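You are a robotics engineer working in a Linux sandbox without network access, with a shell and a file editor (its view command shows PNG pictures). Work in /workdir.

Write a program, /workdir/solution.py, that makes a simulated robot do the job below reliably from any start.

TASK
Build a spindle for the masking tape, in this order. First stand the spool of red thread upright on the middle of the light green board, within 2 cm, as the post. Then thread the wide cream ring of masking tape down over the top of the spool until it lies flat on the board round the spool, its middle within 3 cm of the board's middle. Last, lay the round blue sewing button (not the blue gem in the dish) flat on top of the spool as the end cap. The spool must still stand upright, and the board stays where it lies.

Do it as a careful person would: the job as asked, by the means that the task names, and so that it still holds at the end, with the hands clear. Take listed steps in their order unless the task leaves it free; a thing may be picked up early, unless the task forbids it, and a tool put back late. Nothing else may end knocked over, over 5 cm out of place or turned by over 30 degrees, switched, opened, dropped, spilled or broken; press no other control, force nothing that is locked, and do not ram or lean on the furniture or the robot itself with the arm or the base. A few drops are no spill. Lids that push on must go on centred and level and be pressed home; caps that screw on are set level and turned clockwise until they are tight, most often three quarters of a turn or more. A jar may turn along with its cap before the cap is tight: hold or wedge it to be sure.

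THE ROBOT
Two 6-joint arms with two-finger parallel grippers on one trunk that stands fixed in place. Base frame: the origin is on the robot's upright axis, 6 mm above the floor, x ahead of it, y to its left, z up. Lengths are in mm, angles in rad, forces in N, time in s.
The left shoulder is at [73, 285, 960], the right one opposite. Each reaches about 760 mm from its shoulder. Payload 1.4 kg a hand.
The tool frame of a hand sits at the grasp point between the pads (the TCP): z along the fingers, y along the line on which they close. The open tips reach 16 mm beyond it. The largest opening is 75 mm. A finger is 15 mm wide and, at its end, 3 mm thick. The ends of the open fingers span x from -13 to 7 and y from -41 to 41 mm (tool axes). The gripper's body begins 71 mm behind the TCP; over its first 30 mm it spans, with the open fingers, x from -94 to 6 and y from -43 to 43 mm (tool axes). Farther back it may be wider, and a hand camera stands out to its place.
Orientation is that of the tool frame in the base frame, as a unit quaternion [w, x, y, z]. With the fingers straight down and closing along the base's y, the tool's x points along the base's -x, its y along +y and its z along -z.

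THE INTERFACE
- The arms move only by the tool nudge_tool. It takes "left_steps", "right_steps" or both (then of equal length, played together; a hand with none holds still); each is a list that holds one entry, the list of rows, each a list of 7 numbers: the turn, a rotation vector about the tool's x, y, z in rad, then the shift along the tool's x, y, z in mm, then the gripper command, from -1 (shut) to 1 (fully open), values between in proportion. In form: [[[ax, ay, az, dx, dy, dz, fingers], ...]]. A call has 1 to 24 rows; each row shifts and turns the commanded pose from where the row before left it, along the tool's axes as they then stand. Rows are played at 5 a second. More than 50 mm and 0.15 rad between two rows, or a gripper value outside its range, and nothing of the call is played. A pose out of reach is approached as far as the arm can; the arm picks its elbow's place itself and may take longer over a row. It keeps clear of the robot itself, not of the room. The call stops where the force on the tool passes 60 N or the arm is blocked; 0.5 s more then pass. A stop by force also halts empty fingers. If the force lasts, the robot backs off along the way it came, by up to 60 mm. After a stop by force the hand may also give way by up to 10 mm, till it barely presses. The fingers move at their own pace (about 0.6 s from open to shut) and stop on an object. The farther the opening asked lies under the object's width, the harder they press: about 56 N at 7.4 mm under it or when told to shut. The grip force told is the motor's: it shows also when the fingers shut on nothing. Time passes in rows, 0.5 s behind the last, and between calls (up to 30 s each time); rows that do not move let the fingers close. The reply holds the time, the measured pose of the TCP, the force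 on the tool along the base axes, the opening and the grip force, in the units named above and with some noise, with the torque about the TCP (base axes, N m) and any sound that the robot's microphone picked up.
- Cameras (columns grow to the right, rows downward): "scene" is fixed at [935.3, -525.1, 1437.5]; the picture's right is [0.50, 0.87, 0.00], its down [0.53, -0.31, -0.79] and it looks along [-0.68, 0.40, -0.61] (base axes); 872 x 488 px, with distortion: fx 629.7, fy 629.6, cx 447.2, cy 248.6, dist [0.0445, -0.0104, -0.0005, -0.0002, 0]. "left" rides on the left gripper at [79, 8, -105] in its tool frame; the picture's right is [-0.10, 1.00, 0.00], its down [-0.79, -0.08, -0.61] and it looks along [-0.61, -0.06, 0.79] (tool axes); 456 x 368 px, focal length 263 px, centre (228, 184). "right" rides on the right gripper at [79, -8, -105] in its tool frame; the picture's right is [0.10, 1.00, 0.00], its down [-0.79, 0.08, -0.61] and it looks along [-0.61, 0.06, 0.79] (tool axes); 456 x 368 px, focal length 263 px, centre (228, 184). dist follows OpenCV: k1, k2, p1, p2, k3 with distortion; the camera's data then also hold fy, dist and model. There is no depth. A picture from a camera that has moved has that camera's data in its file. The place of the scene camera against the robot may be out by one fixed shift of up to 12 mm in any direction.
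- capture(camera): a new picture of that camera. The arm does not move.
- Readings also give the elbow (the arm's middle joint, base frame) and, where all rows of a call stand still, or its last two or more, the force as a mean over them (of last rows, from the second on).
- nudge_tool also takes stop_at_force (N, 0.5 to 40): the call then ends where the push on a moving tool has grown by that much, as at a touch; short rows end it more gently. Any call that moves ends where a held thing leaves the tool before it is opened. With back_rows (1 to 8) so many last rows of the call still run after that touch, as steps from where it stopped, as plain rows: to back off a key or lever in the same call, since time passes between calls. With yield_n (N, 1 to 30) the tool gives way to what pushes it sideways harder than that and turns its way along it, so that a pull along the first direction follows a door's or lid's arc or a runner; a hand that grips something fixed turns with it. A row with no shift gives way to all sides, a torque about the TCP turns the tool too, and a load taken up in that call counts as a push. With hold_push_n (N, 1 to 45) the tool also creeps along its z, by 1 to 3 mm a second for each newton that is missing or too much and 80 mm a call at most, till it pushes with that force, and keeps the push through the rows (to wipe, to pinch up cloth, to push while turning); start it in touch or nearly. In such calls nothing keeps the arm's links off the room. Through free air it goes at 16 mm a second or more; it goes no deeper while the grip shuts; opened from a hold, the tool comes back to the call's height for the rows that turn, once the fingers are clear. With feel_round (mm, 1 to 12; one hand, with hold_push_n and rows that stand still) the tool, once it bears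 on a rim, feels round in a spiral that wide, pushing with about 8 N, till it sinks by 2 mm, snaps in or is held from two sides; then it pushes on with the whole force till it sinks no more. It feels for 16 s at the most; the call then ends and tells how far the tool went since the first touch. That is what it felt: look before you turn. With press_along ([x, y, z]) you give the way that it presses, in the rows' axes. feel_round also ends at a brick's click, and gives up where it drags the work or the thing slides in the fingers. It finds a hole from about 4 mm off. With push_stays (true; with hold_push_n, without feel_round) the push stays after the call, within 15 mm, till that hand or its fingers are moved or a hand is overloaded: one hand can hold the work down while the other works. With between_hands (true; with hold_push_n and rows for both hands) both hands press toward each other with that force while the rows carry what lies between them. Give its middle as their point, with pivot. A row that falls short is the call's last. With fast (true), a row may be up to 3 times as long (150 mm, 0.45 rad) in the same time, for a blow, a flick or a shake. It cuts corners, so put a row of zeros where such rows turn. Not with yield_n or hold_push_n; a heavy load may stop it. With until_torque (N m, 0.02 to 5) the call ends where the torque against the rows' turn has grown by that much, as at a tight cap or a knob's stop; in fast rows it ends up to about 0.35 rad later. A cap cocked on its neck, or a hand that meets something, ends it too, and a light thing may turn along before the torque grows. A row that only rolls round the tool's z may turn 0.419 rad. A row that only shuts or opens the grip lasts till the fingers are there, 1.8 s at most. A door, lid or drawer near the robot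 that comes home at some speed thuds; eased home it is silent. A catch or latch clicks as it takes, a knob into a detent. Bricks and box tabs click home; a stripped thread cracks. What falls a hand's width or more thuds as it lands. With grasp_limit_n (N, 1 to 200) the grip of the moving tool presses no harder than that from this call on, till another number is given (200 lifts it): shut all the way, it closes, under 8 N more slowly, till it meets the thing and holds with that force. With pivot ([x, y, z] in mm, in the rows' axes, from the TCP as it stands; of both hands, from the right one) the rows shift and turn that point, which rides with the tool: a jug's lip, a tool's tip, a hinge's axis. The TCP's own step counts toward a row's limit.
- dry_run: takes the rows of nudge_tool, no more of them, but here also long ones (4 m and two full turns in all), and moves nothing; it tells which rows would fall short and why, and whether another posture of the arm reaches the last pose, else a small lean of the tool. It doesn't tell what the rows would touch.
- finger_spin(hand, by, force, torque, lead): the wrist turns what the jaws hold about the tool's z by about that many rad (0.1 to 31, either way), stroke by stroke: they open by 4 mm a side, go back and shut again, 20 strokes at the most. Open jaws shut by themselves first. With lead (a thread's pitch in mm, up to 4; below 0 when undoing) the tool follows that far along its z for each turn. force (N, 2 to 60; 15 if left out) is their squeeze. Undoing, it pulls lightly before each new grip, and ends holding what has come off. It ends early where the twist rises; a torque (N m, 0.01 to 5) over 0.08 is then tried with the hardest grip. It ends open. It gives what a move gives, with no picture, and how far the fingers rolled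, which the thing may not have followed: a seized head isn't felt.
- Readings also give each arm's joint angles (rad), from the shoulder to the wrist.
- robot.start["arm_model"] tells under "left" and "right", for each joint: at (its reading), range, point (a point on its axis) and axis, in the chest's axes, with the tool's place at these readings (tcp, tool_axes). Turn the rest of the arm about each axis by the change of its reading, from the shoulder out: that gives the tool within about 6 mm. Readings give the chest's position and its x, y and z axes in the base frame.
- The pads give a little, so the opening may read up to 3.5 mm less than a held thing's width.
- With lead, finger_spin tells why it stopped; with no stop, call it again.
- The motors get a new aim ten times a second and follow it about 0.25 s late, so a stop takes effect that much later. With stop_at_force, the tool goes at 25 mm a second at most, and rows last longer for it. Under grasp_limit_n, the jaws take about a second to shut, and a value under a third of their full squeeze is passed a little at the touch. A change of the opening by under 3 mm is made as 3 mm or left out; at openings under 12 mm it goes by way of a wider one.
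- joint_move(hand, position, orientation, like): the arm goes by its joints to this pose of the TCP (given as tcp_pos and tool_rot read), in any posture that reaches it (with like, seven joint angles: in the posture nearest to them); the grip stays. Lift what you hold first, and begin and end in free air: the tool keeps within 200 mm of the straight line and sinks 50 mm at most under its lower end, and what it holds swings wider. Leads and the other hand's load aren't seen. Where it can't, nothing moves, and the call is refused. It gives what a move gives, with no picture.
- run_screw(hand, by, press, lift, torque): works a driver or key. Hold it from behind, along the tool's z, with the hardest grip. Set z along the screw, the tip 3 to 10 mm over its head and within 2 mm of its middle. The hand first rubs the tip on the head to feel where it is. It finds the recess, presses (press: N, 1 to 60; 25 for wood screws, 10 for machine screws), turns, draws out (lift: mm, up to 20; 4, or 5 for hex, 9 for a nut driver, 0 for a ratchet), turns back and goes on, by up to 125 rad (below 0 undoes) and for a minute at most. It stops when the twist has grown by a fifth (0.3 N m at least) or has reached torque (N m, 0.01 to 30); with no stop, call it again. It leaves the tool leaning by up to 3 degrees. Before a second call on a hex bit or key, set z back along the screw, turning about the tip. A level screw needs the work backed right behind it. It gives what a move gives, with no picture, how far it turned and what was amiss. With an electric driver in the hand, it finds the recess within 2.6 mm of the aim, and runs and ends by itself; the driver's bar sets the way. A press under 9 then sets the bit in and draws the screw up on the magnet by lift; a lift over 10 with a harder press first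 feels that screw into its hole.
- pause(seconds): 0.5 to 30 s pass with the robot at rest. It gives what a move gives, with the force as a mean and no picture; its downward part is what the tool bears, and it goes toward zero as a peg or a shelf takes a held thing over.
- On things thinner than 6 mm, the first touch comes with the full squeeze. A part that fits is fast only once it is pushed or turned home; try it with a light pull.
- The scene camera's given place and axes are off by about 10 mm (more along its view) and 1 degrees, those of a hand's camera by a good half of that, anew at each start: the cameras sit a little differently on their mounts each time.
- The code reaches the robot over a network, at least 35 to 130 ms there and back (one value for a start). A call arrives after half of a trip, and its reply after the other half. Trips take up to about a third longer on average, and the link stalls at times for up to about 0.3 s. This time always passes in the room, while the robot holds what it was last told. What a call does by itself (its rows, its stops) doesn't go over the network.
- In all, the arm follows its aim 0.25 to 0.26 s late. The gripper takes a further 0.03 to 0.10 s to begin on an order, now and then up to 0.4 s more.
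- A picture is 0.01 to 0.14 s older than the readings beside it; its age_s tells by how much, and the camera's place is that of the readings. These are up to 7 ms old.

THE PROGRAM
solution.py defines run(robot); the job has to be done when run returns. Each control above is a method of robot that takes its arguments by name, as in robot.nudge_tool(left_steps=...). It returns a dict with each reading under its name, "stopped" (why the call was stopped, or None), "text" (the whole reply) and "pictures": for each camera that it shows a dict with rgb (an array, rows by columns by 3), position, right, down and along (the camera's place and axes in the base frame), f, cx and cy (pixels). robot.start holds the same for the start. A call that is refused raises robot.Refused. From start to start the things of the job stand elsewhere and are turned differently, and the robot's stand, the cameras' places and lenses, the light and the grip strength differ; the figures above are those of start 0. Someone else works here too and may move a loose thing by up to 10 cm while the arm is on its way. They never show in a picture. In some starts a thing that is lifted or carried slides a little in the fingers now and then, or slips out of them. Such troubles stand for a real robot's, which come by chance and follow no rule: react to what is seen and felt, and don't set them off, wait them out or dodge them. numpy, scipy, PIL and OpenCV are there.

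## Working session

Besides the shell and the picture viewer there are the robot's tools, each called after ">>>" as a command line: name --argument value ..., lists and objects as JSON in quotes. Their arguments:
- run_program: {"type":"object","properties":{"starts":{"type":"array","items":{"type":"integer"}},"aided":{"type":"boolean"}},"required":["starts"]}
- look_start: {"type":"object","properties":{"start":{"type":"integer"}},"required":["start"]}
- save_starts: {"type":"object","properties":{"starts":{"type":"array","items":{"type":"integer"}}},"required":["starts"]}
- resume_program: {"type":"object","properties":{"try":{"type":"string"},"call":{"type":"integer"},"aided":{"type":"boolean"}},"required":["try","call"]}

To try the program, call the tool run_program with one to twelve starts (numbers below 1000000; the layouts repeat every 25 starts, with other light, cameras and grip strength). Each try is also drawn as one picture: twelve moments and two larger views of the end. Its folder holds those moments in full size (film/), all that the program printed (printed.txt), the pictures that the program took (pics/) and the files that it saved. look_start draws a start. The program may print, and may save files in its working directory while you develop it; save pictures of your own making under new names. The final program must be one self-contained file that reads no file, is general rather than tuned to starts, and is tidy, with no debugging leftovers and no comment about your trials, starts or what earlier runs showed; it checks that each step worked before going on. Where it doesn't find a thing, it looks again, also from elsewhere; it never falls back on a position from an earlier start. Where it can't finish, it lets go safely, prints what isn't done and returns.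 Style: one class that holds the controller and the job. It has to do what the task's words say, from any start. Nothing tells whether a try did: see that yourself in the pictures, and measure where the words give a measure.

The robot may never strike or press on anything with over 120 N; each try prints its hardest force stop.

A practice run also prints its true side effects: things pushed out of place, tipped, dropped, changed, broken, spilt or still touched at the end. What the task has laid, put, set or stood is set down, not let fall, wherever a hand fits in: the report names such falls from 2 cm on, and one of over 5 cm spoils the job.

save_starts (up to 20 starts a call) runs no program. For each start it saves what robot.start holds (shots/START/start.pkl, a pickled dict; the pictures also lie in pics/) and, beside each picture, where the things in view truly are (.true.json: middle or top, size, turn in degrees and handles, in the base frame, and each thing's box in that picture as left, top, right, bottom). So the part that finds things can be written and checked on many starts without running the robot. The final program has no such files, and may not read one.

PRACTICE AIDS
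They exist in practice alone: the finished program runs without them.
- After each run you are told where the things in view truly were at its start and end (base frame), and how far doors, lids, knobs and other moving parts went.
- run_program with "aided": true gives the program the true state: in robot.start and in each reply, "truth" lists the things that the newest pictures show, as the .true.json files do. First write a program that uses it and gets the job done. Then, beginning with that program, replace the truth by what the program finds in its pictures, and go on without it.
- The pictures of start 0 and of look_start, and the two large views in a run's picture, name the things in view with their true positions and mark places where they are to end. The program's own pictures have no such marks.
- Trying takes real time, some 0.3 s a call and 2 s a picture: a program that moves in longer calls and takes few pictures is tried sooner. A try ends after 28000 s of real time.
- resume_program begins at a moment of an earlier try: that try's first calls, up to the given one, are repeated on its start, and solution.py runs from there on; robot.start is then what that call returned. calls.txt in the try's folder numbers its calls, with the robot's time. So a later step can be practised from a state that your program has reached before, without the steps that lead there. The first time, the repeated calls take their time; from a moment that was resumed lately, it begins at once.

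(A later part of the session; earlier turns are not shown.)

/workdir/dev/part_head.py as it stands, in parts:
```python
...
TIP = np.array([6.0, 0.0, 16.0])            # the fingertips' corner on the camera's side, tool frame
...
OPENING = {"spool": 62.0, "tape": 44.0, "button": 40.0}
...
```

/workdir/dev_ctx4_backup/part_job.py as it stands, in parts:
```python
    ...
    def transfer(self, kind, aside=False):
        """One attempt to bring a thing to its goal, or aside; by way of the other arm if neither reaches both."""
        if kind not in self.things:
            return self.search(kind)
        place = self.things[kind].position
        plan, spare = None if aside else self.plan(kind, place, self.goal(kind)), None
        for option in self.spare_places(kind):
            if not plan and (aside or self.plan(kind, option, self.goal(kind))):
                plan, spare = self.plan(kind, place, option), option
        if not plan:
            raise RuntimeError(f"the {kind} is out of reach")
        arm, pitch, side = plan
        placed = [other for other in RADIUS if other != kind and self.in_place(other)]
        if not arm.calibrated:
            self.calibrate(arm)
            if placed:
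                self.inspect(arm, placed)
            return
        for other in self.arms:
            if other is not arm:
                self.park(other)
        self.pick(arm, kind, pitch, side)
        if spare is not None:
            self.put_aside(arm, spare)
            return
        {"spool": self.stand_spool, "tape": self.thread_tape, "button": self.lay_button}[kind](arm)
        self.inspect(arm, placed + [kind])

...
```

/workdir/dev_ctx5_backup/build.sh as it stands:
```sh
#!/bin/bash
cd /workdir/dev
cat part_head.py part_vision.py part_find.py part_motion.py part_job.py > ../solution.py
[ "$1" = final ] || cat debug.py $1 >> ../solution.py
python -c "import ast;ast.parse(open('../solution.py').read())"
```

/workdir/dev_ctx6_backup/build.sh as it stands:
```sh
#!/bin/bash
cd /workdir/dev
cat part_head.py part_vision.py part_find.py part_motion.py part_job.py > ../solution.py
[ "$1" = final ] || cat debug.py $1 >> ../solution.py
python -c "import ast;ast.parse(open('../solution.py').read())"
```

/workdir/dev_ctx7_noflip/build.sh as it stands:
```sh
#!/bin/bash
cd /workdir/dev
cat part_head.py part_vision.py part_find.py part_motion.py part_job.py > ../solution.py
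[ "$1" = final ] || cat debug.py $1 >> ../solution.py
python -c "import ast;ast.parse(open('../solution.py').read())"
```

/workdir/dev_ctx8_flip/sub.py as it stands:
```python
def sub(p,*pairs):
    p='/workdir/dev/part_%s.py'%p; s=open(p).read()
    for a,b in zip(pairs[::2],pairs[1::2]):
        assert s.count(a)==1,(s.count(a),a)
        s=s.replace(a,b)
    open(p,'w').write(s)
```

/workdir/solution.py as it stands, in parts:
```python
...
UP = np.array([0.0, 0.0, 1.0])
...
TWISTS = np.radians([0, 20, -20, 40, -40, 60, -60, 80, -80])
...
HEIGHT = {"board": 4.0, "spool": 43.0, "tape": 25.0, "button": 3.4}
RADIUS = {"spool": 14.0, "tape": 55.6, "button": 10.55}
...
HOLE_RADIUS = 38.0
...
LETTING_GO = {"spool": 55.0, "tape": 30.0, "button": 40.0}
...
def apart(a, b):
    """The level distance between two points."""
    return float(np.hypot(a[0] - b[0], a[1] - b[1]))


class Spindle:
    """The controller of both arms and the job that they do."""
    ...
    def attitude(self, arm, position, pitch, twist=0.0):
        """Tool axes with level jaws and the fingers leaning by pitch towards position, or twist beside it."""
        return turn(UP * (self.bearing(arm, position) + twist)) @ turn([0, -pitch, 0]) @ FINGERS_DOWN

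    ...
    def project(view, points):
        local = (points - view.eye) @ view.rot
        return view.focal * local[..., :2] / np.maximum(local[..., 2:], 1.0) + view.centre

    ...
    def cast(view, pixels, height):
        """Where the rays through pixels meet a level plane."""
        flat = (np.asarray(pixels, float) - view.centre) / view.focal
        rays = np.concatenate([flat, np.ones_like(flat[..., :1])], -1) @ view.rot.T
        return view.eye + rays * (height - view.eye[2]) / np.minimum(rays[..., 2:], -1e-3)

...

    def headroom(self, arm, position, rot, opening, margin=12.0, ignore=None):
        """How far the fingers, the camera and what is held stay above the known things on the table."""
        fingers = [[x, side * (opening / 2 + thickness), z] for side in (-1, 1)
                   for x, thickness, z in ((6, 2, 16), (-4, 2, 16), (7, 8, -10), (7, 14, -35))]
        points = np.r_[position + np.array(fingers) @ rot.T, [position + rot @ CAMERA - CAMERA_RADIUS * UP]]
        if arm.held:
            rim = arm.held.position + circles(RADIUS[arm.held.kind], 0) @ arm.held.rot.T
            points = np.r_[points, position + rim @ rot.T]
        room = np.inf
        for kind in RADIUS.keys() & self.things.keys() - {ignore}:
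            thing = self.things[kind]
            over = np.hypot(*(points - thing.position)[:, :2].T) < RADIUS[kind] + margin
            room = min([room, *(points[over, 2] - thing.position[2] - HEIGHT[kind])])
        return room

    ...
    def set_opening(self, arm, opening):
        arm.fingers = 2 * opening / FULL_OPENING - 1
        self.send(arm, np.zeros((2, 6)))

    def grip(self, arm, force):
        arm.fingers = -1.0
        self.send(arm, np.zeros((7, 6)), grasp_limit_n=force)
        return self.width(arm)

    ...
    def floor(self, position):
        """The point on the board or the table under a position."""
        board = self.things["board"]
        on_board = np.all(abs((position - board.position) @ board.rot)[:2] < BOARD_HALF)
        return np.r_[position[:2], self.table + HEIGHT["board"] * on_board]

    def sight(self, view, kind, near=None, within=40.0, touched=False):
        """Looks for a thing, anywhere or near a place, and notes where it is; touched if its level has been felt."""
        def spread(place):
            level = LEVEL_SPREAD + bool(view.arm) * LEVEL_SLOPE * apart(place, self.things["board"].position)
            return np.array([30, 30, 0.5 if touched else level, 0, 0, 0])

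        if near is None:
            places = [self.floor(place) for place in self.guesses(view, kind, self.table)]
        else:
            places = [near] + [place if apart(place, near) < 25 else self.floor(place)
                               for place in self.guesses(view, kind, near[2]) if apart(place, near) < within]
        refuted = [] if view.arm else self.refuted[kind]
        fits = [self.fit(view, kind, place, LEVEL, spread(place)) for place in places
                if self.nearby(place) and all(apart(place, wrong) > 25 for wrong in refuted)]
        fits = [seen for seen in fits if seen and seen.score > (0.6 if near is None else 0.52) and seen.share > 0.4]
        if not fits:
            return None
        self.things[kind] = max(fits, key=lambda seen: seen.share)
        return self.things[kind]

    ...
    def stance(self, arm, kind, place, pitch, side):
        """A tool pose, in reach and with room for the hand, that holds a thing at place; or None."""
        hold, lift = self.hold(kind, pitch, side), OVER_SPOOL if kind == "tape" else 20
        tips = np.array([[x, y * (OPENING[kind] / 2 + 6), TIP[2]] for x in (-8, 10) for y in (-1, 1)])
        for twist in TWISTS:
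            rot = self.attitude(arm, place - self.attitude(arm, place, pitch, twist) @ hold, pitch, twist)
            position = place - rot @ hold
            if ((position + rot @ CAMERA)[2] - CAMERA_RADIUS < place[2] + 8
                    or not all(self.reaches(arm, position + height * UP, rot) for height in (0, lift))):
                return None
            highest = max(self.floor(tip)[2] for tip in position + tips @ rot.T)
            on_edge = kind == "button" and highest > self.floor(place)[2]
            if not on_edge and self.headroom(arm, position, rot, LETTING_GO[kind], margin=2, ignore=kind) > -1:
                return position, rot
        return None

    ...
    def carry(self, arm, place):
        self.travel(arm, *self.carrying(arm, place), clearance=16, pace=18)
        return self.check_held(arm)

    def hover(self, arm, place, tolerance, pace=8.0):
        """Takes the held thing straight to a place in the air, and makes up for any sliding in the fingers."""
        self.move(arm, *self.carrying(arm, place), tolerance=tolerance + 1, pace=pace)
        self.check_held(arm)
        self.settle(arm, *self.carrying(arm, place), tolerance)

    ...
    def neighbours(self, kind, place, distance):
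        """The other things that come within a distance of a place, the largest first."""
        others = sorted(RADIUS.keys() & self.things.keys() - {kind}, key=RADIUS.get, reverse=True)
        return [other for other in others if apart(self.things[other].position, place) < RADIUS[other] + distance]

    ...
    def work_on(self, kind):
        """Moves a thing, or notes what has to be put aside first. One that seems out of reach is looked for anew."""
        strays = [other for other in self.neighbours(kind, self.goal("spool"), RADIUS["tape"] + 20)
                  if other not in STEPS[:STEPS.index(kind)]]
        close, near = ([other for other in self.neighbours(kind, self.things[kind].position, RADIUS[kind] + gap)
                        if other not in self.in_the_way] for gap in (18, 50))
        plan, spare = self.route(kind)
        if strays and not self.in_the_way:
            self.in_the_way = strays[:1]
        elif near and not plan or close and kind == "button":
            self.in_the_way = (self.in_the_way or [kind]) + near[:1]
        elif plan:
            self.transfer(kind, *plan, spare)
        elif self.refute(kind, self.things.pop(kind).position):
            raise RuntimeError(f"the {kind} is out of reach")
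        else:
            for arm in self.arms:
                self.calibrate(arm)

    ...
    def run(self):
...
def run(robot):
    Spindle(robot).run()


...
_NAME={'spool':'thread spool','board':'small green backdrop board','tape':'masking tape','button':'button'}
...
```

View /workdir/runs/034_start5001/film.png

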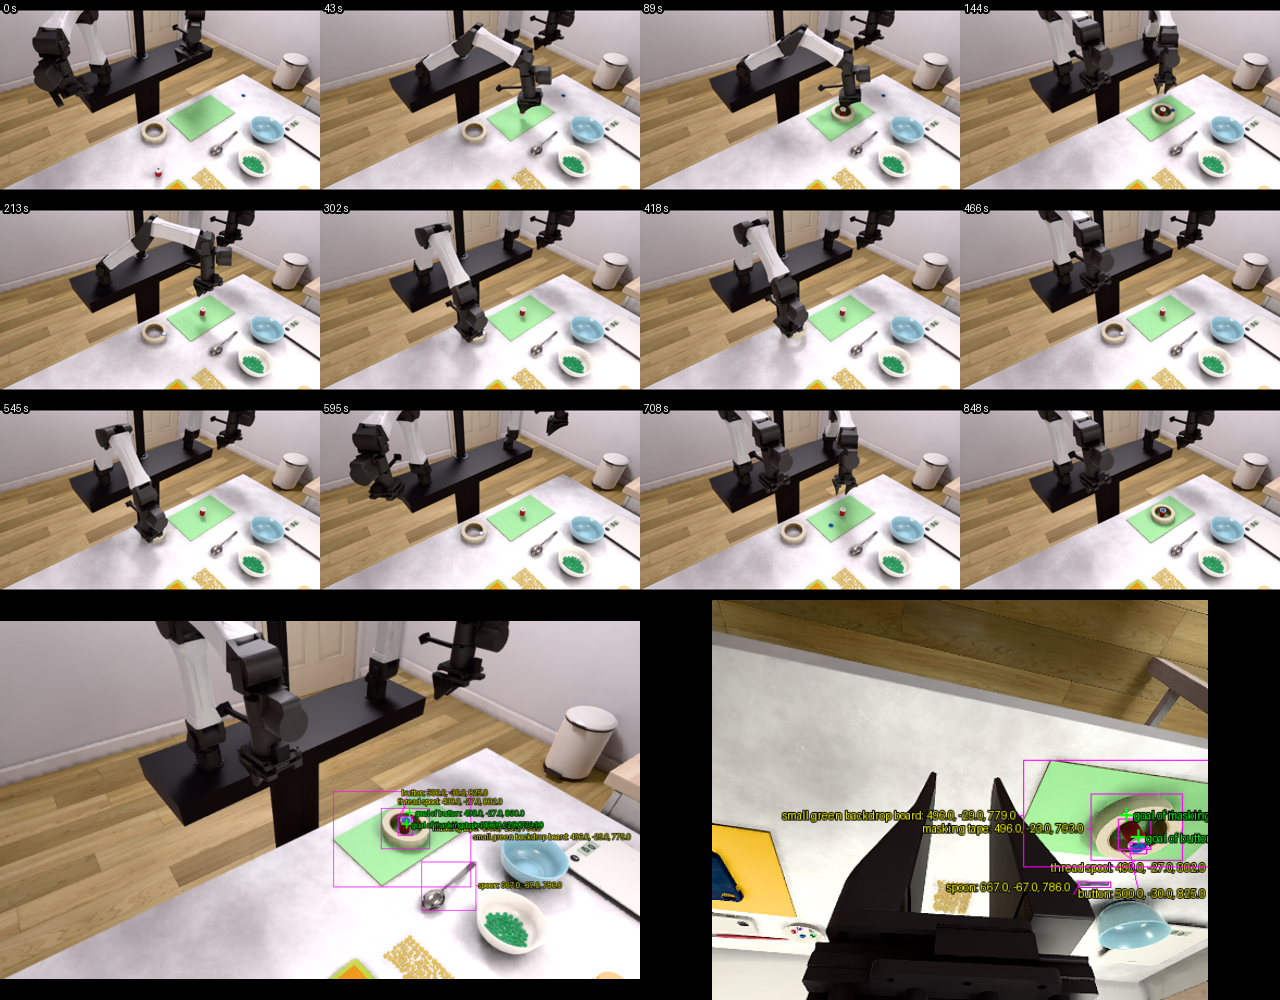

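```bash
cd /workdir && sed -n 193,213p runs/034_start5001/trace.txt | cut -c1-220; echo ...; sed -n 935,1040p runs/034_start5001/trace.txt | cut -c1-220; cat dev/hack6.py dev/sub.py
```

```text
  #99 t134 lay_button(left)
      !! 100 stopped in row 20 (left hand): the held thing left the tool; the commanded pose is now the measured one ["left joints allow a turn about the tool's z of: [2.094, -2.094]", 'stopped in row 20 (left hand): the
      XX #100 travel InterruptedError('the button slipped out of the fingers')
#100 t139 take_stock()
  #100 t139 free_hands()
    #102 move(left, [499.5 -10.7 877.5], R(p21.9), pace=15) -> None calls 1 err [1.093 0.653 -0.375]
  #102 t142 inspect(left, (spool, tape, button))
    #103 travel(left, [458.7 -10.3 889.4], R(p19.7), pace=40) -> None calls 1 err [-0.595 -0.205 -0.476]
    #104 look -> view104 spool[500.3 -29.0 771.0] t0 tape[497.3 -23.0 771.0] t0 button[525.3 15.0 795.8] t0
      #104 fit board -> <[496.5 -29.9 765.5] tilt 0.1 s0.94/0.50> 
    #104 true_up(view104) -> True 
    #104 sight(view104, spool, [498.3 -30.0 771.5]) -> <[501.8 -29.1 771.5] tilt 0.0 s0.88/0.87> 
    #104 sight(view104, tape, [501.8 -29.1 771.5]) -> <[498.0 -22.6 772.9] tilt 0.0 s0.88/0.88> 
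    #104 sight(view104, button, [501.8 -29.1 814.5]) -> None 
    #104 sight(view104, button, [498.3 -30.0 771.5], within=130) -> <[548.3 8.6 773.7] tilt 0.0 s0.98/0.98> 
  #104 t143 survey()
    #105 look -> view105 spool[500.3 -29.0 771.0] t0 tape[497.3 -23.0 771.0] t0 button[525.3 15.0 795.8] t0
    #105 fit board -> <[498.5 -30.4 768.0] tilt 1.4 s0.98/0.98> 
#105 t143 work_on(button)
  #105 plan(button, [548.3 8.6 773.7], [501.8 -29.1 814.5]) -> (right, 0.42, 1.00) 
#105 t143 work_on(tape)
...
#468 t682 work_on(button)
  #468 plan(button, [545.6 -98.6 772.9], [535.0 264.2 766.2]) -> (left, 0.66, -1.00) 
  #469 move(right, [422.6 -326.3 877.5], R(p3.7), pace=15) -> None calls 1 err [-0.515 -0.140 -1.263]
  #470 travel(right, [320.4 -303.8 968.3], R(p2.9), pace=40) -> None calls 1 err [0.547 0.064 -0.756]
  #470 t686 pick(left, button, 0.66, -1.00)
    #472 travel(left, [487.6 -51.0 883.8], R(p38.0), clearance=10, pace=30) -> None calls 1 err [1.341 0.009 1.272]
    #473 look -> view473 spool[500.3 -29.0 771.0] t0 tape[441.3 -281.0 767.0] t0 button[512.3 -117.0 770.8] t180
    #473 sight(view473, button, [545.6 -98.6 772.9], 140, touched=False) -> <[513.3 -119.3 771.7] tilt 0.0 s0.98/0.98> 
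    #474 travel(left, [489.9 -97.6 827.4], R(p38.0), clearance=10, pace=12) -> None calls 1 err [0.724 2.058 0.437]
    #475 look -> view475 spool[500.3 -29.0 771.0] t0 tape[441.3 -281.0 767.0] t0 button[512.3 -117.0 770.8] t180
    #475 sight(view475, button, [513.3 -119.3 771.7], 140, touched=False) -> <[510.6 -118.7 773.0] tilt 0.0 s1.00/1.00> 
      #476 settle(left, [496.2 -105.4 818.9], R(p38.0), 4) -> None calls 0 err [0.491 0.522 -0.862]
    #476 move(left, [496.2 -105.4 818.9], R(p38.0), tolerance=4) -> None calls 1 err [0.491 0.522 -0.862]
      #478 settle(left, [509.7 -117.9 794.3], R(p38.0), 2.00) -> None calls 1 err [0.609 -1.923 0.036]
    #478 move(left, [509.7 -117.9 794.3], R(p38.0), tolerance=2.00) -> None calls 2 err [0.609 -1.923 0.036]
      #479 move(left, [510.3 -119.8 788.3], R(p38.2), pace=4) -> None calls 1 err [0.677 -0.640 2.052]
    #482 lower(left, 789.27, patience=5) -> None calls 4 at [515.3 -122.9 791.2] F [-2.2, 2.0, 0.9] lag [-0.002 -0.000 0.003 0.002 0.000 -0.004]
    #483 look -> view483 spool[501.3 -30.0 771.0] t0 tape[441.3 -281.0 767.0] t0 button[514.3 -119.0 770.8] t180
    #483 sight(view483, button, [510.6 -118.7 775.0], 140, touched=True) -> None 
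    XX #483 pick InterruptedError('the button is not where it was')
#483 t702 take_stock()
  #483 t702 free_hands()
    #485 move(left, [495.1 -104.1 877.5], R(p39.8), pace=15) -> None calls 1 err [0.9 0.3 -3.3]
  #485 t706 inspect(left, (spool, button))
    #486 travel(left, [458.7 -10.3 889.4], R(p19.7), pace=40) -> None calls 1 err [0.6 1.4 -3.6]
    #487 look -> view487 spool[501.3 -30.0 771.0] t0 tape[441.3 -281.0 767.0] t0 button[514.3 -119.0 770.8] t180
      #487 fit board -> <[500.1 -31.2 768.8] tilt 0.3 s0.99/0.57> 
    #487 true_up(view487) -> True 
    #487 sight(view487, spool, [498.3 -30.0 771.5]) -> <[501.6 -28.9 771.5] tilt 0.0 s0.84/0.84> 
    #487 sight(view487, button, [501.6 -28.9 814.5]) -> None 
    #487 sight(view487, button, [498.3 -30.0 771.5], within=130) -> <[512.9 -116.9 772.0] tilt 0.0 s1.00/0.94> 
  #487 t708 survey()
    #488 look -> view488 spool[501.3 -30.0 771.0] t0 tape[441.3 -281.0 767.0] t0 button[514.3 -119.0 770.8] t180
    #488 fit board -> <[500.0 -32.3 767.9] tilt 1.4 s0.98/0.98> 
#488 t708 work_on(button)
  #488 plan(button, [512.9 -116.9 772.0], [535.0 264.2 766.2]) -> (left, 0.59, -1.00) 
  #488 t708 pick(left, button, 0.59, -1.00)
    #490 travel(left, [463.5 -71.4 888.1], R(p34.0), clearance=10, pace=30) -> None calls 1 err [1.601 -0.145 -0.616]
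    #491 look -> view491 spool[501.3 -30.0 771.0] t0 tape[441.3 -281.0 767.0] t0 button[514.3 -119.0 770.8] t180
    #491 sight(view491, button, [512.9 -116.9 772.0], 140, touched=False) -> <[512.6 -120.8 771.8] tilt 0.0 s1.00/1.00> 
    #492 travel(left, [492.0 -101.7 829.9], R(p34.0), clearance=10, pace=12) -> None calls 1 err [1.820 -0.804 0.714]
    #493 look -> view493 spool[501.3 -30.0 771.0] t0 tape[441.3 -281.0 767.0] t0 button[514.3 -119.0 770.8] t180
    #493 sight(view493, button, [512.6 -120.8 771.8], 140, touched=False) -> <[510.8 -119.0 771.8] tilt 0.0 s1.00/1.00> 
      #495 settle(left, [498.4 -107.5 819.3], R(p34.0), 4) -> None calls 1 err [1.500 -1.961 0.659]
    #495 move(left, [498.4 -107.5 819.3], R(p34.0), tolerance=4) -> None calls 2 err [1.500 -1.961 0.659]
      #496 settle(left, [510.7 -118.9 793.4], R(p34.0), 2.00) -> None calls 0 err [0.634 -1.289 0.786]
    #496 move(left, [510.7 -118.9 793.4], R(p34.0), tolerance=2.00) -> None calls 1 err [0.634 -1.289 0.786]
      #497 move(left, [511.3 -120.2 787.4], R(p33.9), pace=4) -> None calls 1 err [0.111 -0.105 2.030]
    #500 lower(left, 788.39, patience=5) -> None calls 4 at [516.8 -124.6 792.0] F [-1.5, 2.8, -0.1] lag [-0.002 -0.008 0.022 -0.015 0.000 -0.004]
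    #501 look -> view501 spool[504.3 -34.0 771.0] t0 tape[441.3 -281.0 767.0] t0 button[517.3 -122.0 770.8] t180
    #501 sight(view501, button, [510.8 -119.0 775.4], 140, touched=True) -> <[512.4 -118.9 775.0] tilt 0.0 s0.97/0.97> 
      #504 settle(left, [510.1 -117.0 796.6], R(p34.0), 2.00) -> None calls 2 err [0.329 0.176 1.820]
    #504 move(left, [510.1 -117.0 796.6], R(p34.0), tolerance=2.00) -> None calls 3 err [0.329 0.176 1.820]
      #505 move(left, [510.4 -116.9 790.6], R(p33.4), pace=4) -> None calls 1 err [0.3 -0.3 5.2]
    #510 lower(left, 791.58, patience=5) -> None calls 6 at [511.8 -118.2 790.7] F [1.0, -1.0, 0.1] lag [-0.003 -0.008 0.015 -0.010 0.000 -0.004]
    #511 look -> view511 spool[505.3 -34.0 771.0] t0 tape[441.3 -281.0 767.0] t0 button[518.3 -122.0 770.8] t180
    #511 sight(view511, button, [512.4 -118.9 774.0], 140, touched=True) -> <[514.0 -118.8 773.7] tilt 0.0 s0.86/0.86> 
    #512 grip(left, 18.00) -> 20.70 
    #513 move(left, [512.3 -118.6 829.6], R(p34.7)) -> None calls 1 err [-1.6 3.2 -6.6]
      #514 look -> view514 spool[505.3 -34.0 771.0] t0 tape[441.3 -281.0 767.0] t0 button[515.3 -121.0 802.8] t178
      #514 fit button -> <[512.8 -116.8 806.0] tilt 4.5 s0.46/0.42> 
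    #514 check_held(left) -> view514 tool [9.0 0.0 15.5] world <[511.5 -116.1 805.1] tilt 1.1> w 20.7
  #514 t737 put_aside(left, [535.0 264.2 766.2])
    #516 travel(left, [533.8 264.3 822.1], R(p34.0), clearance=16, pace=18) -> None calls 2 err [1.678 -1.255 0.271]
      #517 look -> view517 spool[505.3 -34.0 771.0] t0 tape[441.3 -281.0 767.0] t0 button[542.3 259.0 804.8] t180
      #517 fit button -> <[537.8 262.9 804.7] tilt 0.6 s1.00/0.95> 
    #517 check_held(left) -> view517 tool [8.0 -0.0 15.9] world <[537.8 262.9 804.7] tilt 0.6> w 20.7
      #518 settle(left, [532.8 264.4 793.8], R(p34.0), 4) -> None calls 0 err [1.338 -1.529 -1.145]
    #518 move(left, [532.8 264.4 793.8], R(p34.0), tolerance=4, pace=8.00) -> None calls 1 err [1.338 -1.529 -1.145]
      #519 look -> view519 spool[505.3 -34.0 771.0] t0 tape[441.3 -281.0 767.0] t0 button[541.3 260.0 775.8] t180
      #519 fit button -> <[536.8 262.6 774.8] tilt 0.3 s0.97/0.89> 
    #519 check_held(left) -> view519 tool [7.7 -0.1 16.4] world <[536.8 262.6 774.8] tilt 0.3> w 20.7
    #519 settle(left, [532.2 264.5 794.1], R(p34.0), 3) -> None calls 0 err [1.845 -1.598 -1.364]
      #520 move(left, [534.1 262.9 783.1], R(p34.0), pace=4) -> None calls 1 err [1.080 0.217 0.860]
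    #523 lower(left, 784.05) -> None calls 4 at [540.6 260.8 784.7] F [-2.8, 0.2, 0.1] lag [-0.008 -0.009 0.012 -0.002 0.000 -0.004]
      #525 move(left, [514.5 264.0 829.3], R(p35.7)) -> None calls 1 err [3.1 -0.4 -0.2]
#525 t755 work_on(tape)
  #525 plan(tape, [439.1 -281.8 766.7], [501.6 -28.9 771.5]) -> (right, 0.24, -1.00) 
  #526 move(left, [503.4 264.7 877.5], R(p36.2), pace=15) -> None calls 1 err [-0.435 -0.048 -1.784]
  #527 travel(left, [310.7 294.4 965.4], R(p2.9), pace=40) -> None calls 1 err [-2.747 -0.533 -0.191]
  #527 t759 pick(right, tape, 0.24, -1.00)
    #529 travel(right, [400.4 -241.0 904.5], R(p14.0), clearance=10, pace=30) -> None calls 1 err [0.057 0.375 -1.804]
    #530 look -> view530 spool[505.3 -34.0 771.0] t0 tape[441.3 -281.0 767.0] t0 button[548.3 259.0 766.8] t180
    #530 sight(view530, tape, [439.1 -281.8 766.7], 140, touched=False) -> <[437.8 -281.2 770.0] tilt 0.0 s0.87/0.86> 
    #531 travel(right, [415.7 -237.6 839.9], R(p14.0), clearance=10, pace=12) -> None calls 1 err [-2.134 0.580 -0.866]
    #532 look -> view532 spool[505.3 -34.0 771.0] t0 tape[441.3 -281.0 767.0] t0 button[548.3 259.0 766.8] t180
    #532 sight(view532, tape, [437.8 -281.2 770.0], 140, touched=False) -> <[437.7 -280.8 769.7] tilt 0.0 s0.87/0.82> 
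      #533 settle(right, [420.3 -236.4 826.2], R(p14.0), 4) -> None calls 0 err [-0.834 -0.635 -1.069]
    #533 move(right, [420.3 -236.4 826.2], R(p14.0), tolerance=4) -> None calls 1 err [-0.834 -0.635 -1.069]
      #534 settle(right, [427.5 -235.1 791.1], R(p14.0), 2.00) -> None calls 0 err [0.556 -0.199 1.442]
    #534 move(right, [427.5 -235.1 791.1], R(p14.0), tolerance=2.00) -> None calls 1 err [0.556 -0.199 1.442]
    #535 look -> view535 spool[505.3 -34.0 771.0] t0 tape[441.3 -281.0 767.0] t0 button[548.3 259.0 766.8] t180
    #535 sight(view535, tape, [437.7 -280.8 769.7], 140, touched=False) -> <[438.1 -281.5 769.2] tilt 0.0 s0.94/0.79> 
    #536 grip(right, 35.00) -> 19.10 
    #537 move(right, [426.0 -235.5 828.5], R(p13.9)) -> None calls 1 err [-4.9 -1.3 -5.3]
      #538 look -> view538 spool[505.3 -34.0 771.0] t0 tape[435.3 -281.0 799.0] t1 button[548.3 259.0 766.8] t180
      #538 fit tape -> <[432.6 -281.4 802.9] tilt 1.4 s0.85/0.69> 
    #538 check_held(right) -> view538 tool [1.1 -45.8 20.6] world <[432.6 -281.4 802.9] tilt 1.4> w 19.1
  #538 t773 thread_tape(right)
    #539 travel(right, [528.3 -92.5 825.8], R(p14.0), clearance=16, pace=18) -> None calls 1 err [-2.104 0.360 -1.833]
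      #540 look -> view540 spool[505.3 -34.0 771.0] t0 tape[549.3 -133.0 801.0] t2 button[548.3 259.0 766.8] t180
      #540 fit tape -> <[547.9 -133.1 803.1] tilt 1.8 s0.88/0.72> 
    #540 check_held(right) -> view540 tool [1.5 -46.4 20.8] world <[547.9 -133.1 803.1] tilt 1.8> w 18.2
      #540 fit board -> <[503.7 -35.5 768.8] tilt 0.1 s0.75/0.24> 
    #540 true_up(view540) -> True 
    #540 sight(view540, spool, [501.6 -28.9 771.5], within=20) -> <[500.5 -27.7 771.9] tilt 0.0 s0.88/0.88> 

def HACK(robot):
    S=Spindle(robot)
    b=[t for t in robot.start['truth'] if t['name']==_NAME['board']][0]['centre']
    lay=int(np.argmin([np.hypot(b[0]-x,b[1]-y) for x,y in [(415,-32),(491,-23),(474,-9),(582,36),(450,51),(442,-9),(597,115),(557,-24),(514,-8),(567,23),(460,37),(468,46),(460,-8),(431,89),(551,56)]]))
    kind,off={0:('button',(0,26,16)),1:('button',(-26,0,16)),2:('button',(0,50,14)),3:('button',(5,25,16)),4:('button',(0,78,12)),5:('button',(0,13,16)),
      7:('tape',(0,-30,68)),8:('tape',(0,-45,68)),10:('tape',(0,-60,68)),11:('tape',(0,-20,68)),12:('spool',(0,-80,34)),13:('spool',(0,-150,34))}[lay]
    name={'button':'lay_button','tape':'thread_tape','spool':'stand_spool'}[kind]
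    def bad(arm):
        delattr(S,name)
        S.carry(arm,S.goal(kind)+off); S.move(arm,*S.carrying(arm,S.goal(kind)+off),tolerance=2)
        print('dropping',kind,off); arm.held=None; S.fallen.add(kind); S.set_opening(arm,WIDTH[kind]+12); S.grip(arm,10)
        raise InterruptedError('hack drop')
    setattr(S,name,bad)
    S.run()
def sub(p,*pairs):
    p='/workdir/dev/part_%s.py'%p; s=open(p).read()
    for a,b in zip(pairs[::2],pairs[1::2]):
        assert s.count(a)==1,(s.count(a),a)
        s=s.replace(a,b)
    open(p,'w').write(s)
```

```bash
cd /workdir && cat > /tmp/e.py <<'EOF'
exec(open('dev/sub.py').read())
sub('job',
'''    def sight(self, view, kind, near=None''',
'''    def over_ring(self, position):
        return "tape" in self.things and HOLE_RADIUS < apart(position, self.things["tape"].position) < RADIUS["tape"]

    def surface(self, position):
        """The height of the ring's wall, the board or the table under a position."""
        if self.over_ring(position):
            return self.things["tape"].position[2] + HEIGHT["tape"]
        return self.floor(position)[2]

    def perch(self, view, place):
        """Where the line of sight to a place meets the top of the ring, or else the place itself."""
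        top = self.cast(view, self.project(view, place), self.things["tape"].position[2] + HEIGHT["tape"])
        return top if top[2] > place[2] + 10 and self.over_ring(top) else place

    def sight(self, view, kind, near=None''',
'''        refuted = [] if view.arm else self.refuted[kind]
''',
'''        if kind == "button" and "tape" in self.things:
            places = [self.perch(view, place) for place in places]
        refuted = [] if view.arm else self.refuted[kind]
''',
'''        for twist in TWISTS:
            rot = self.attitude(arm, place - self''',
'''        tips_rest = kind == "button" and place[2] < self.surface(place) + 10
        touched = {kind, "tape"} if tips_rest and self.over_ring(place) else {kind}
        for twist in TWISTS:
            rot = self.attitude(arm, place - self''',
'''            highest = max(self.floor(tip)[2] for tip in position + tips @ rot.T)
            on_edge = kind == "button" and highest > self.floor(place)[2]
            if not on_edge and self.headroom(arm, position, rot, LETTING_GO[kind], margin=2, ignore=kind) > -1:
''',
'''            uneven = tips_rest and max(map(self.surface, position + tips @ rot.T)) != self.surface(place)
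            if not uneven and self.headroom(arm, position, rot, LETTING_GO[kind], margin=2, ignore=touched) > -1:
''',
'''        close, near = ([other for other in self.neighbours(kind, self.things[kind].position, RADIUS[kind] + gap)
                        if other not in self.in_the_way] for gap in (18, 50))
''',
'''        place = self.things[kind].position
        close, near = ([other for other in self.neighbours(kind, place, RADIUS[kind] + gap)
                        if other not in self.in_the_way] for gap in (18, 50))
''',
'''close and kind == "button":''','''close and kind == "button" and not self.over_ring(place):''')
sub('motion','margin=12.0, ignore=None','margin=12.0, ignore=()','self.things.keys() - {ignore}','self.things.keys() - ignore')
EOF
python /tmp/e.py && cat > dev/hack8.py <<'EOF'

def HACK(robot):
    S=Spindle(robot)
    b=[t for t in robot.start['truth'] if t['name']==_NAME['board']][0]['centre']
    ang=(b[0]*7+b[1]*3+b[2])%360
    def bad(arm):
        del S.lay_button
        ring=S.things['tape'].position
        spot=ring+46*np.array([np.cos(np.radians(ang)),np.sin(np.radians(ang)),0])+25*UP
        S.carry(arm,spot+40*UP); S.hover(arm,spot+22*UP,tolerance=1.5)
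        print('dropping at',ang); arm.held=None; S.fallen.add('button'); S.set_opening(arm,33); S.grip(arm,10)
        raise InterruptedError('hack drop')
    S.lay_button=bad
    S.run()
EOF
dev/build.sh hack8.py; grep -n "def stance" -A22 solution.py
```

```text
855:    def stance(self, arm, kind, place, pitch, side):
856-        """A tool pose, in reach and with room for the hand, that holds a thing at place; or None."""
857-        hold, lift = self.hold(kind, pitch, side), OVER_SPOOL if kind == "tape" else 20
858-        tips = np.array([[x, y * (OPENING[kind] / 2 + 6), TIP[2]] for x in (-8, 10) for y in (-1, 1)])
859-        tips_rest = kind == "button" and place[2] < self.surface(place) + 10
860-        touched = {kind, "tape"} if tips_rest and self.over_ring(place) else {kind}
861-        for twist in TWISTS:
862-            rot = self.attitude(arm, place - self.attitude(arm, place, pitch, twist) @ hold, pitch, twist)
863-            position = place - rot @ hold
864-            if ((position + rot @ CAMERA)[2] - CAMERA_RADIUS < place[2] + 8
865-                    or not all(self.reaches(arm, position + height * UP, rot) for height in (0, lift))):
866-                return None
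867-            uneven = tips_rest and max(map(self.surface, position + tips @ rot.T)) != self.surface(place)
868-            if not uneven and self.headroom(arm, position, rot, LETTING_GO[kind], margin=2, ignore=touched) > -1:
869-                return position, rot
870-        return None
871-
872-    def plan(self, kind, place, goal):
873-        """The arm, pitch and side that take a thing from place to goal most steeply, with reach to spare; or None."""
874-        options = []
875-        for arm in self.arms:
876-            usual = np.sign(self.bearing(arm, place) - self.bearing(arm, goal)) or 1.0
877-            if self.threaded(kind, place):
```

```bash
cd /workdir && cat > /tmp/e.py <<'EOF'
exec(open('dev/sub.py').read())
sub('job',
'''    def over_ring(self, position):
        return "tape" in self.things and HOLE_RADIUS < apart(position, self.things["tape"].position) < RADIUS["tape"]

    def surface(self, position):
        """The height of the ring's wall, the board or the table under a position."""
        if self.over_ring(position):
            return self.things["tape"].position[2] + HEIGHT["tape"]
        return self.floor(position)[2]
''',
'''    def over_ring(self, position, margin=0.0):
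        """Whether a position is over the ring's wall."""
        ring = self.things.get("tape")
        return bool(ring) and HOLE_RADIUS + margin < apart(position, ring.position) < RADIUS["tape"] - margin
''',
'''    def stance(self, arm,''',
'''    def tips_bear(self, place, position, rot):
        """Whether the open fingertips, in this tool pose, bear on what the button at place lies on."""
        def tips(beside, *aheads):
            return [position + rot @ (TIP + [x, y * (OPENING["button"] / 2 + beside), 0])
                    for x in aheads for y in (-1, 1)]

        if self.over_ring(place):
            return any(self.over_ring(tip, margin=5) for tip in tips(1, 0))
        return all(self.floor(tip)[2] <= self.floor(place)[2] for tip in tips(6, -14, 4))

    def stance(self, arm,''',
'''        tips = np.array([[x, y * (OPENING[kind] / 2 + 6), TIP[2]] for x in (-8, 10) for y in (-1, 1)])
        tips_rest = kind == "button" and place[2] < self.surface(place) + 10
        touched = {kind, "tape"} if tips_rest and self.over_ring(place) else {kind}
''',
'''        touched = {kind, "tape"} if self.over_ring(place) else {kind}
''',
'''            uneven = tips_rest and max(map(self.surface, position + tips @ rot.T)) != self.surface(place)
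            if not uneven and self.headroom(arm, position, rot, LETTING_GO[kind], margin=2, ignore=touched) > -1:
''',
'''            if ((kind != "button" or self.tips_bear(place, position, rot))
                    and self.headroom(arm, position, rot, LETTING_GO[kind], margin=2, ignore=touched) > -1):
''')
EOF
python /tmp/e.py && dev/build.sh hack8.py
```

```text
(no output)
```

>>> run_program --starts '[5025,5026,5027,5028,5029,5030,5032,5033]' --aided true

```text
start 5025: the program ran to its end; ended at 204 s after 152 calls; force stops 0; side effects: none; picture: runs/035_start5025/film.png
truly, at the start (base frame, mm): thread spool middle [489.0, -284.0, 795.0], turned -103.0 degrees; small green backdrop board middle [415.0, -32.0, 776.0], turned 91.0 degrees; masking tape middle [388.0, -383.0, 786.0], turned -162.0 degrees; button middle [399.0, 258.0, 776.0], turned -50.0 degrees; spoon middle [635.0, -27.0, 783.0], turned -86.0 degrees; water bead pouch middle [708.0, -320.0, 780.0]; orange tape liner middle [688.0, -434.0, 784.0], its own corners [[636.0, -408.0, 784.0], [636.0, -460.0, 784.0], [741.0, -459.0, 784.0], [740.0, -407.0, 784.0]], 100% lying open; clear phone case middle [702.0, -433.0, 779.0], turned -90.0 degrees; phone middle [702.0, -433.0, 779.0], turned -90.0 degrees
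truly, at the end (base frame, mm): thread spool middle [412.0, -36.0, 799.0], turned -67.0 degrees; small green backdrop board middle [415.0, -32.0, 776.0], turned 91.0 degrees; masking tape middle [413.0, -27.0, 790.0], turned -111.0 degrees; button middle [410.0, -36.0, 823.0], turned -39.0 degrees; orange tape liner middle [688.0, -434.0, 784.0], its own corners [[636.0, -408.0, 784.0], [636.0, -460.0, 784.0], [741.0, -459.0, 784.0], [740.0, -407.0, 784.0]], 100% lying open; water bead pouch middle [708.0, -320.0, 780.0]
truly, parts that move: kitchen scale tare button slides from 0 (shut) to 2 (open) mm: -0 at the start, -0 to -0 on the way, -0 at the end
dropping at 345.0
Trying again: hack drop
The spindle is built.
calls 152 real 231

start 5026: the program ran to its end; ended at 215 s after 169 calls; force stops 0; side effects: none; picture: runs/035_start5026/film.png
truly, at the start (base frame, mm): thread spool middle [601.0, -379.0, 798.0], turned -166.0 degrees; small green backdrop board middle [491.0, -23.0, 779.0], turned -93.0 degrees; masking tape middle [435.0, -271.0, 789.0], turned -38.0 degrees; button middle [531.0, 270.0, 778.0], turned -13.0 degrees
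truly, at the end (base frame, mm): thread spool middle [492.0, -20.0, 802.0], turned -124.0 degrees; small green backdrop board middle [491.0, -23.0, 779.0], turned -93.0 degrees; masking tape middle [491.0, -11.0, 793.0], turned -11.0 degrees; button middle [492.0, -20.0, 825.0], turned -30.0 degrees; spoon middle [667.0, -67.0, 786.0], turned -87.0 degrees
truly, parts that move: kitchen scale tare button slides from 0 (shut) to 2 (open) mm: -0 at the start, -0 to -0 on the way, -0 at the end; rubber roll turns from 0 (shut) to 360 (open) degrees: 0 at the start, 0 to 0 on the way, 0 at the end
dropping at 187.0
Trying again: hack drop
Trying again: the button is not where it was
The spindle is built.
calls 169 real 232

start 5027: the program ran to its end; ended at 235 s after 185 calls; force stops 0; side effects: none; picture: runs/035_start5027/film.png
truly, at the start (base frame, mm): thread spool middle [617.0, -294.0, 798.0], turned -37.0 degrees; small green backdrop board middle [474.0, -9.0, 779.0], turned 82.0 degrees; masking tape middle [445.0, -300.0, 789.0], turned 155.0 degrees; button middle [445.0, 248.0, 778.0], turned 151.0 degrees; spoon middle [618.0, -87.0, 785.0], turned -87.0 degrees
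truly, at the end (base frame, mm): thread spool middle [475.0, -10.0, 802.0], turned -4.0 degrees; small green backdrop board middle [474.0, -9.0, 779.0], turned 82.0 degrees; masking tape middle [476.0, -3.0, 793.0], turned -160.0 degrees; button middle [479.0, -4.0, 825.0], turned 141.0 degrees; spoon middle [618.0, -87.0, 785.0], turned -87.0 degrees
truly, parts that move: kitchen scale tare button slides from 0 (shut) to 2 (open) mm: -0 at the start, -0 to -0 on the way, -0 at the end; rubber roll turns from 0 (shut) to 360 (open) degrees: 0 at the start, 0 to 0 on the way, 0 at the end
Trying again: the tape is not where it was
dropping at 110.0
Trying again: hack drop
Trying again: the button slipped out of the fingers
The spindle is built.
calls 185 real 250

start 5028: the program ran to its end; ended at 572 s after 462 calls; force stops 0; side effects: button tipped; picture: runs/035_start5028/film.png
truly, at the start (base frame, mm): thread spool middle [669.0, -220.0, 804.0], turned 30.0 degrees; small green backdrop board middle [582.0, 36.0, 784.0], turned -121.0 degrees; masking tape middle [551.0, -293.0, 795.0], turned 41.0 degrees; button middle [517.0, 297.0, 784.0], turned 70.0 degrees
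truly, at the end (base frame, mm): thread spool middle [586.0, 40.0, 808.0], turned 51.0 degrees; small green backdrop board middle [584.0, 35.0, 784.0], turned -121.0 degrees; masking tape middle [583.0, 46.0, 799.0], turned 67.0 degrees; button middle [587.0, 40.0, 831.0], turned -27.0 degrees
truly, parts that move: rubber roll turns from 0 (shut) to 360 (open) degrees: 0 at the start, 0 to 0 on the way, 0 at the end; kitchen scale tare button slides from 0 (shut) to 2 (open) mm: -0 at the start, -0 to -0 on the way, -0 at the end
dropping at 286.0
Trying again: hack drop
Trying again: the button is not where it was
Trying again: the fingers missed the button
Trying again: nothing was there to touch
Trying again: the fingers missed the button
Trying again: the button is not where it was
The spindle is built.
calls 462 real 568

start 5029: the program ran to its end; ended at 220 s after 172 calls; force stops 0; side effects: none; picture: runs/035_start5029/film.png
truly, at the start (base frame, mm): thread spool middle [705.0, -80.0, 792.0], turned 138.0 degrees; small green backdrop board middle [450.0, 51.0, 773.0], turned 125.0 degrees; masking tape middle [529.0, -316.0, 783.0], turned 89.0 degrees; button middle [384.0, 384.0, 773.0], turned 158.0 degrees; spoon middle [658.0, 71.0, 780.0], turned -76.0 degrees
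truly, at the end (base frame, mm): thread spool middle [449.0, 52.0, 796.0], turned 160.0 degrees; small green backdrop board middle [450.0, 51.0, 773.0], turned 125.0 degrees; masking tape middle [448.0, 55.0, 787.0], turned 137.0 degrees; button middle [450.0, 51.0, 820.0], turned 117.0 degrees; soaking bowl middle [705.0, 246.0, 800.0], turned -84.0 degrees
truly, parts that move: kitchen scale tare button slides from 0 (shut) to 2 (open) mm: -0 at the start, -0 to -0 on the way, -0 at the end; rubber roll turns from 0 (shut) to 360 (open) degrees: 0 at the start, 0 to 0 on the way, 0 at the end
dropping at 116.0
Trying again: hack drop
The spindle is built.
calls 172 real 244

start 5030: the program ran to its end; ended at 197 s after 144 calls; force stops 0; side effects: none; picture: runs/035_start5030/film.png
truly, at the start (base frame, mm): thread spool middle [606.0, -303.0, 801.0], turned 48.0 degrees; small green backdrop board middle [442.0, -9.0, 782.0], turned 105.0 degrees; masking tape middle [441.0, -426.0, 792.0], turned 150.0 degrees; button middle [337.0, 279.0, 782.0], turned -80.0 degrees; spoon middle [662.0, -19.0, 789.0], turned -80.0 degrees
truly, at the end (base frame, mm): thread spool middle [451.0, -6.0, 805.0], turned 88.0 degrees; small green backdrop board middle [442.0, -9.0, 782.0], turned 105.0 degrees; masking tape middle [454.0, 1.0, 796.0], turned -150.0 degrees; button middle [445.0, -1.0, 829.0], turned -152.0 degrees
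truly, parts that move: rubber roll turns from 0 (shut) to 360 (open) degrees: 0 at the start, 0 to 0 on the way, 0 at the end; kitchen scale tare button slides from 0 (shut) to 2 (open) mm: -0 at the start, -0 to -0 on the way, -0 at the end
dropping at 249.0
Trying again: hack drop
The spindle is built.
calls 144 real 228

start 5032: the program ran to its end; ended at 221 s after 162 calls; force stops 0; side effects: none; picture: runs/035_start5032/film.png
truly, at the start (base frame, mm): thread spool middle [632.0, -377.0, 806.0], turned -156.0 degrees; small green backdrop board middle [557.0, -24.0, 787.0], turned -96.0 degrees; masking tape middle [503.0, -264.0, 797.0], turned -1.0 degrees; button middle [573.0, 251.0, 787.0], turned -108.0 degrees
truly, at the end (base frame, mm): thread spool middle [562.0, -22.0, 810.0], turned -118.0 degrees; small green backdrop board middle [557.0, -24.0, 787.0], turned -96.0 degrees; masking tape middle [566.0, -15.0, 801.0], turned 27.0 degrees; button middle [562.0, -21.0, 834.0], turned 168.0 degrees
truly, parts that move: kitchen scale tare button slides from 0 (shut) to 2 (open) mm: -0 at the start, -0 to -0 on the way, -0 at the end; rubber roll turns from 0 (shut) to 360 (open) degrees: 0 at the start, 0 to 0 on the way, 0 at the end
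dropping at 294.0
Trying again: hack drop
The spindle is built.
calls 162 real 244

start 5033: the program ran to its end; ended at 471 s after 373 calls; force stops 0; side effects: thread red tipped; picture: runs/035_start5033/film.png
truly, at the start (base frame, mm): thread spool middle [618.0, -230.0, 795.0], turned -49.0 degrees; small green backdrop board middle [514.0, -8.0, 776.0], turned 94.0 degrees; masking tape middle [542.0, -402.0, 786.0], turned 58.0 degrees; button middle [403.0, 117.0, 776.0], turned -114.0 degrees; spoon middle [696.0, -51.0, 783.0], turned -86.0 degrees; water bead pouch middle [737.0, -300.0, 780.0]; orange tape liner middle [717.0, -414.0, 784.0], its own corners [[665.0, -388.0, 784.0], [665.0, -440.0, 784.0], [769.0, -439.0, 784.0], [769.0, -388.0, 784.0]], 100% lying open
truly, at the end (base frame, mm): thread spool middle [500.0, -26.0, 792.0], turned -47.0 degrees; small green backdrop board middle [517.0, -11.0, 776.0], turned 93.0 degrees; masking tape middle [510.0, -14.0, 790.0], turned 94.0 degrees; button middle [405.0, 109.0, 776.0], turned -36.0 degrees
truly, parts that move: rubber roll turns from 0 (shut) to 360 (open) degrees: 0 at the start, 0 to 0 on the way, 0 at the end; kitchen scale tare button slides from 0 (shut) to 2 (open) mm: -0 at the start, -0 to -0 on the way, -0 at the end; top craft drawer unit drawer slides from 0 (shut) to 365 (open) mm: 0 at the start, 0 to 0 on the way, 0 at the end
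Trying again: the tape is not where it was
Trying again: the fingers do not come to rest beside the button
Trying again: the fingers missed the button
Trying again: the fingers missed the button
Trying again: something holds the right hand back
Trying again: the spool is not where it was
Not placed: spool, tape, button (the spool is nowhere to be seen).
calls 373 real 457
```

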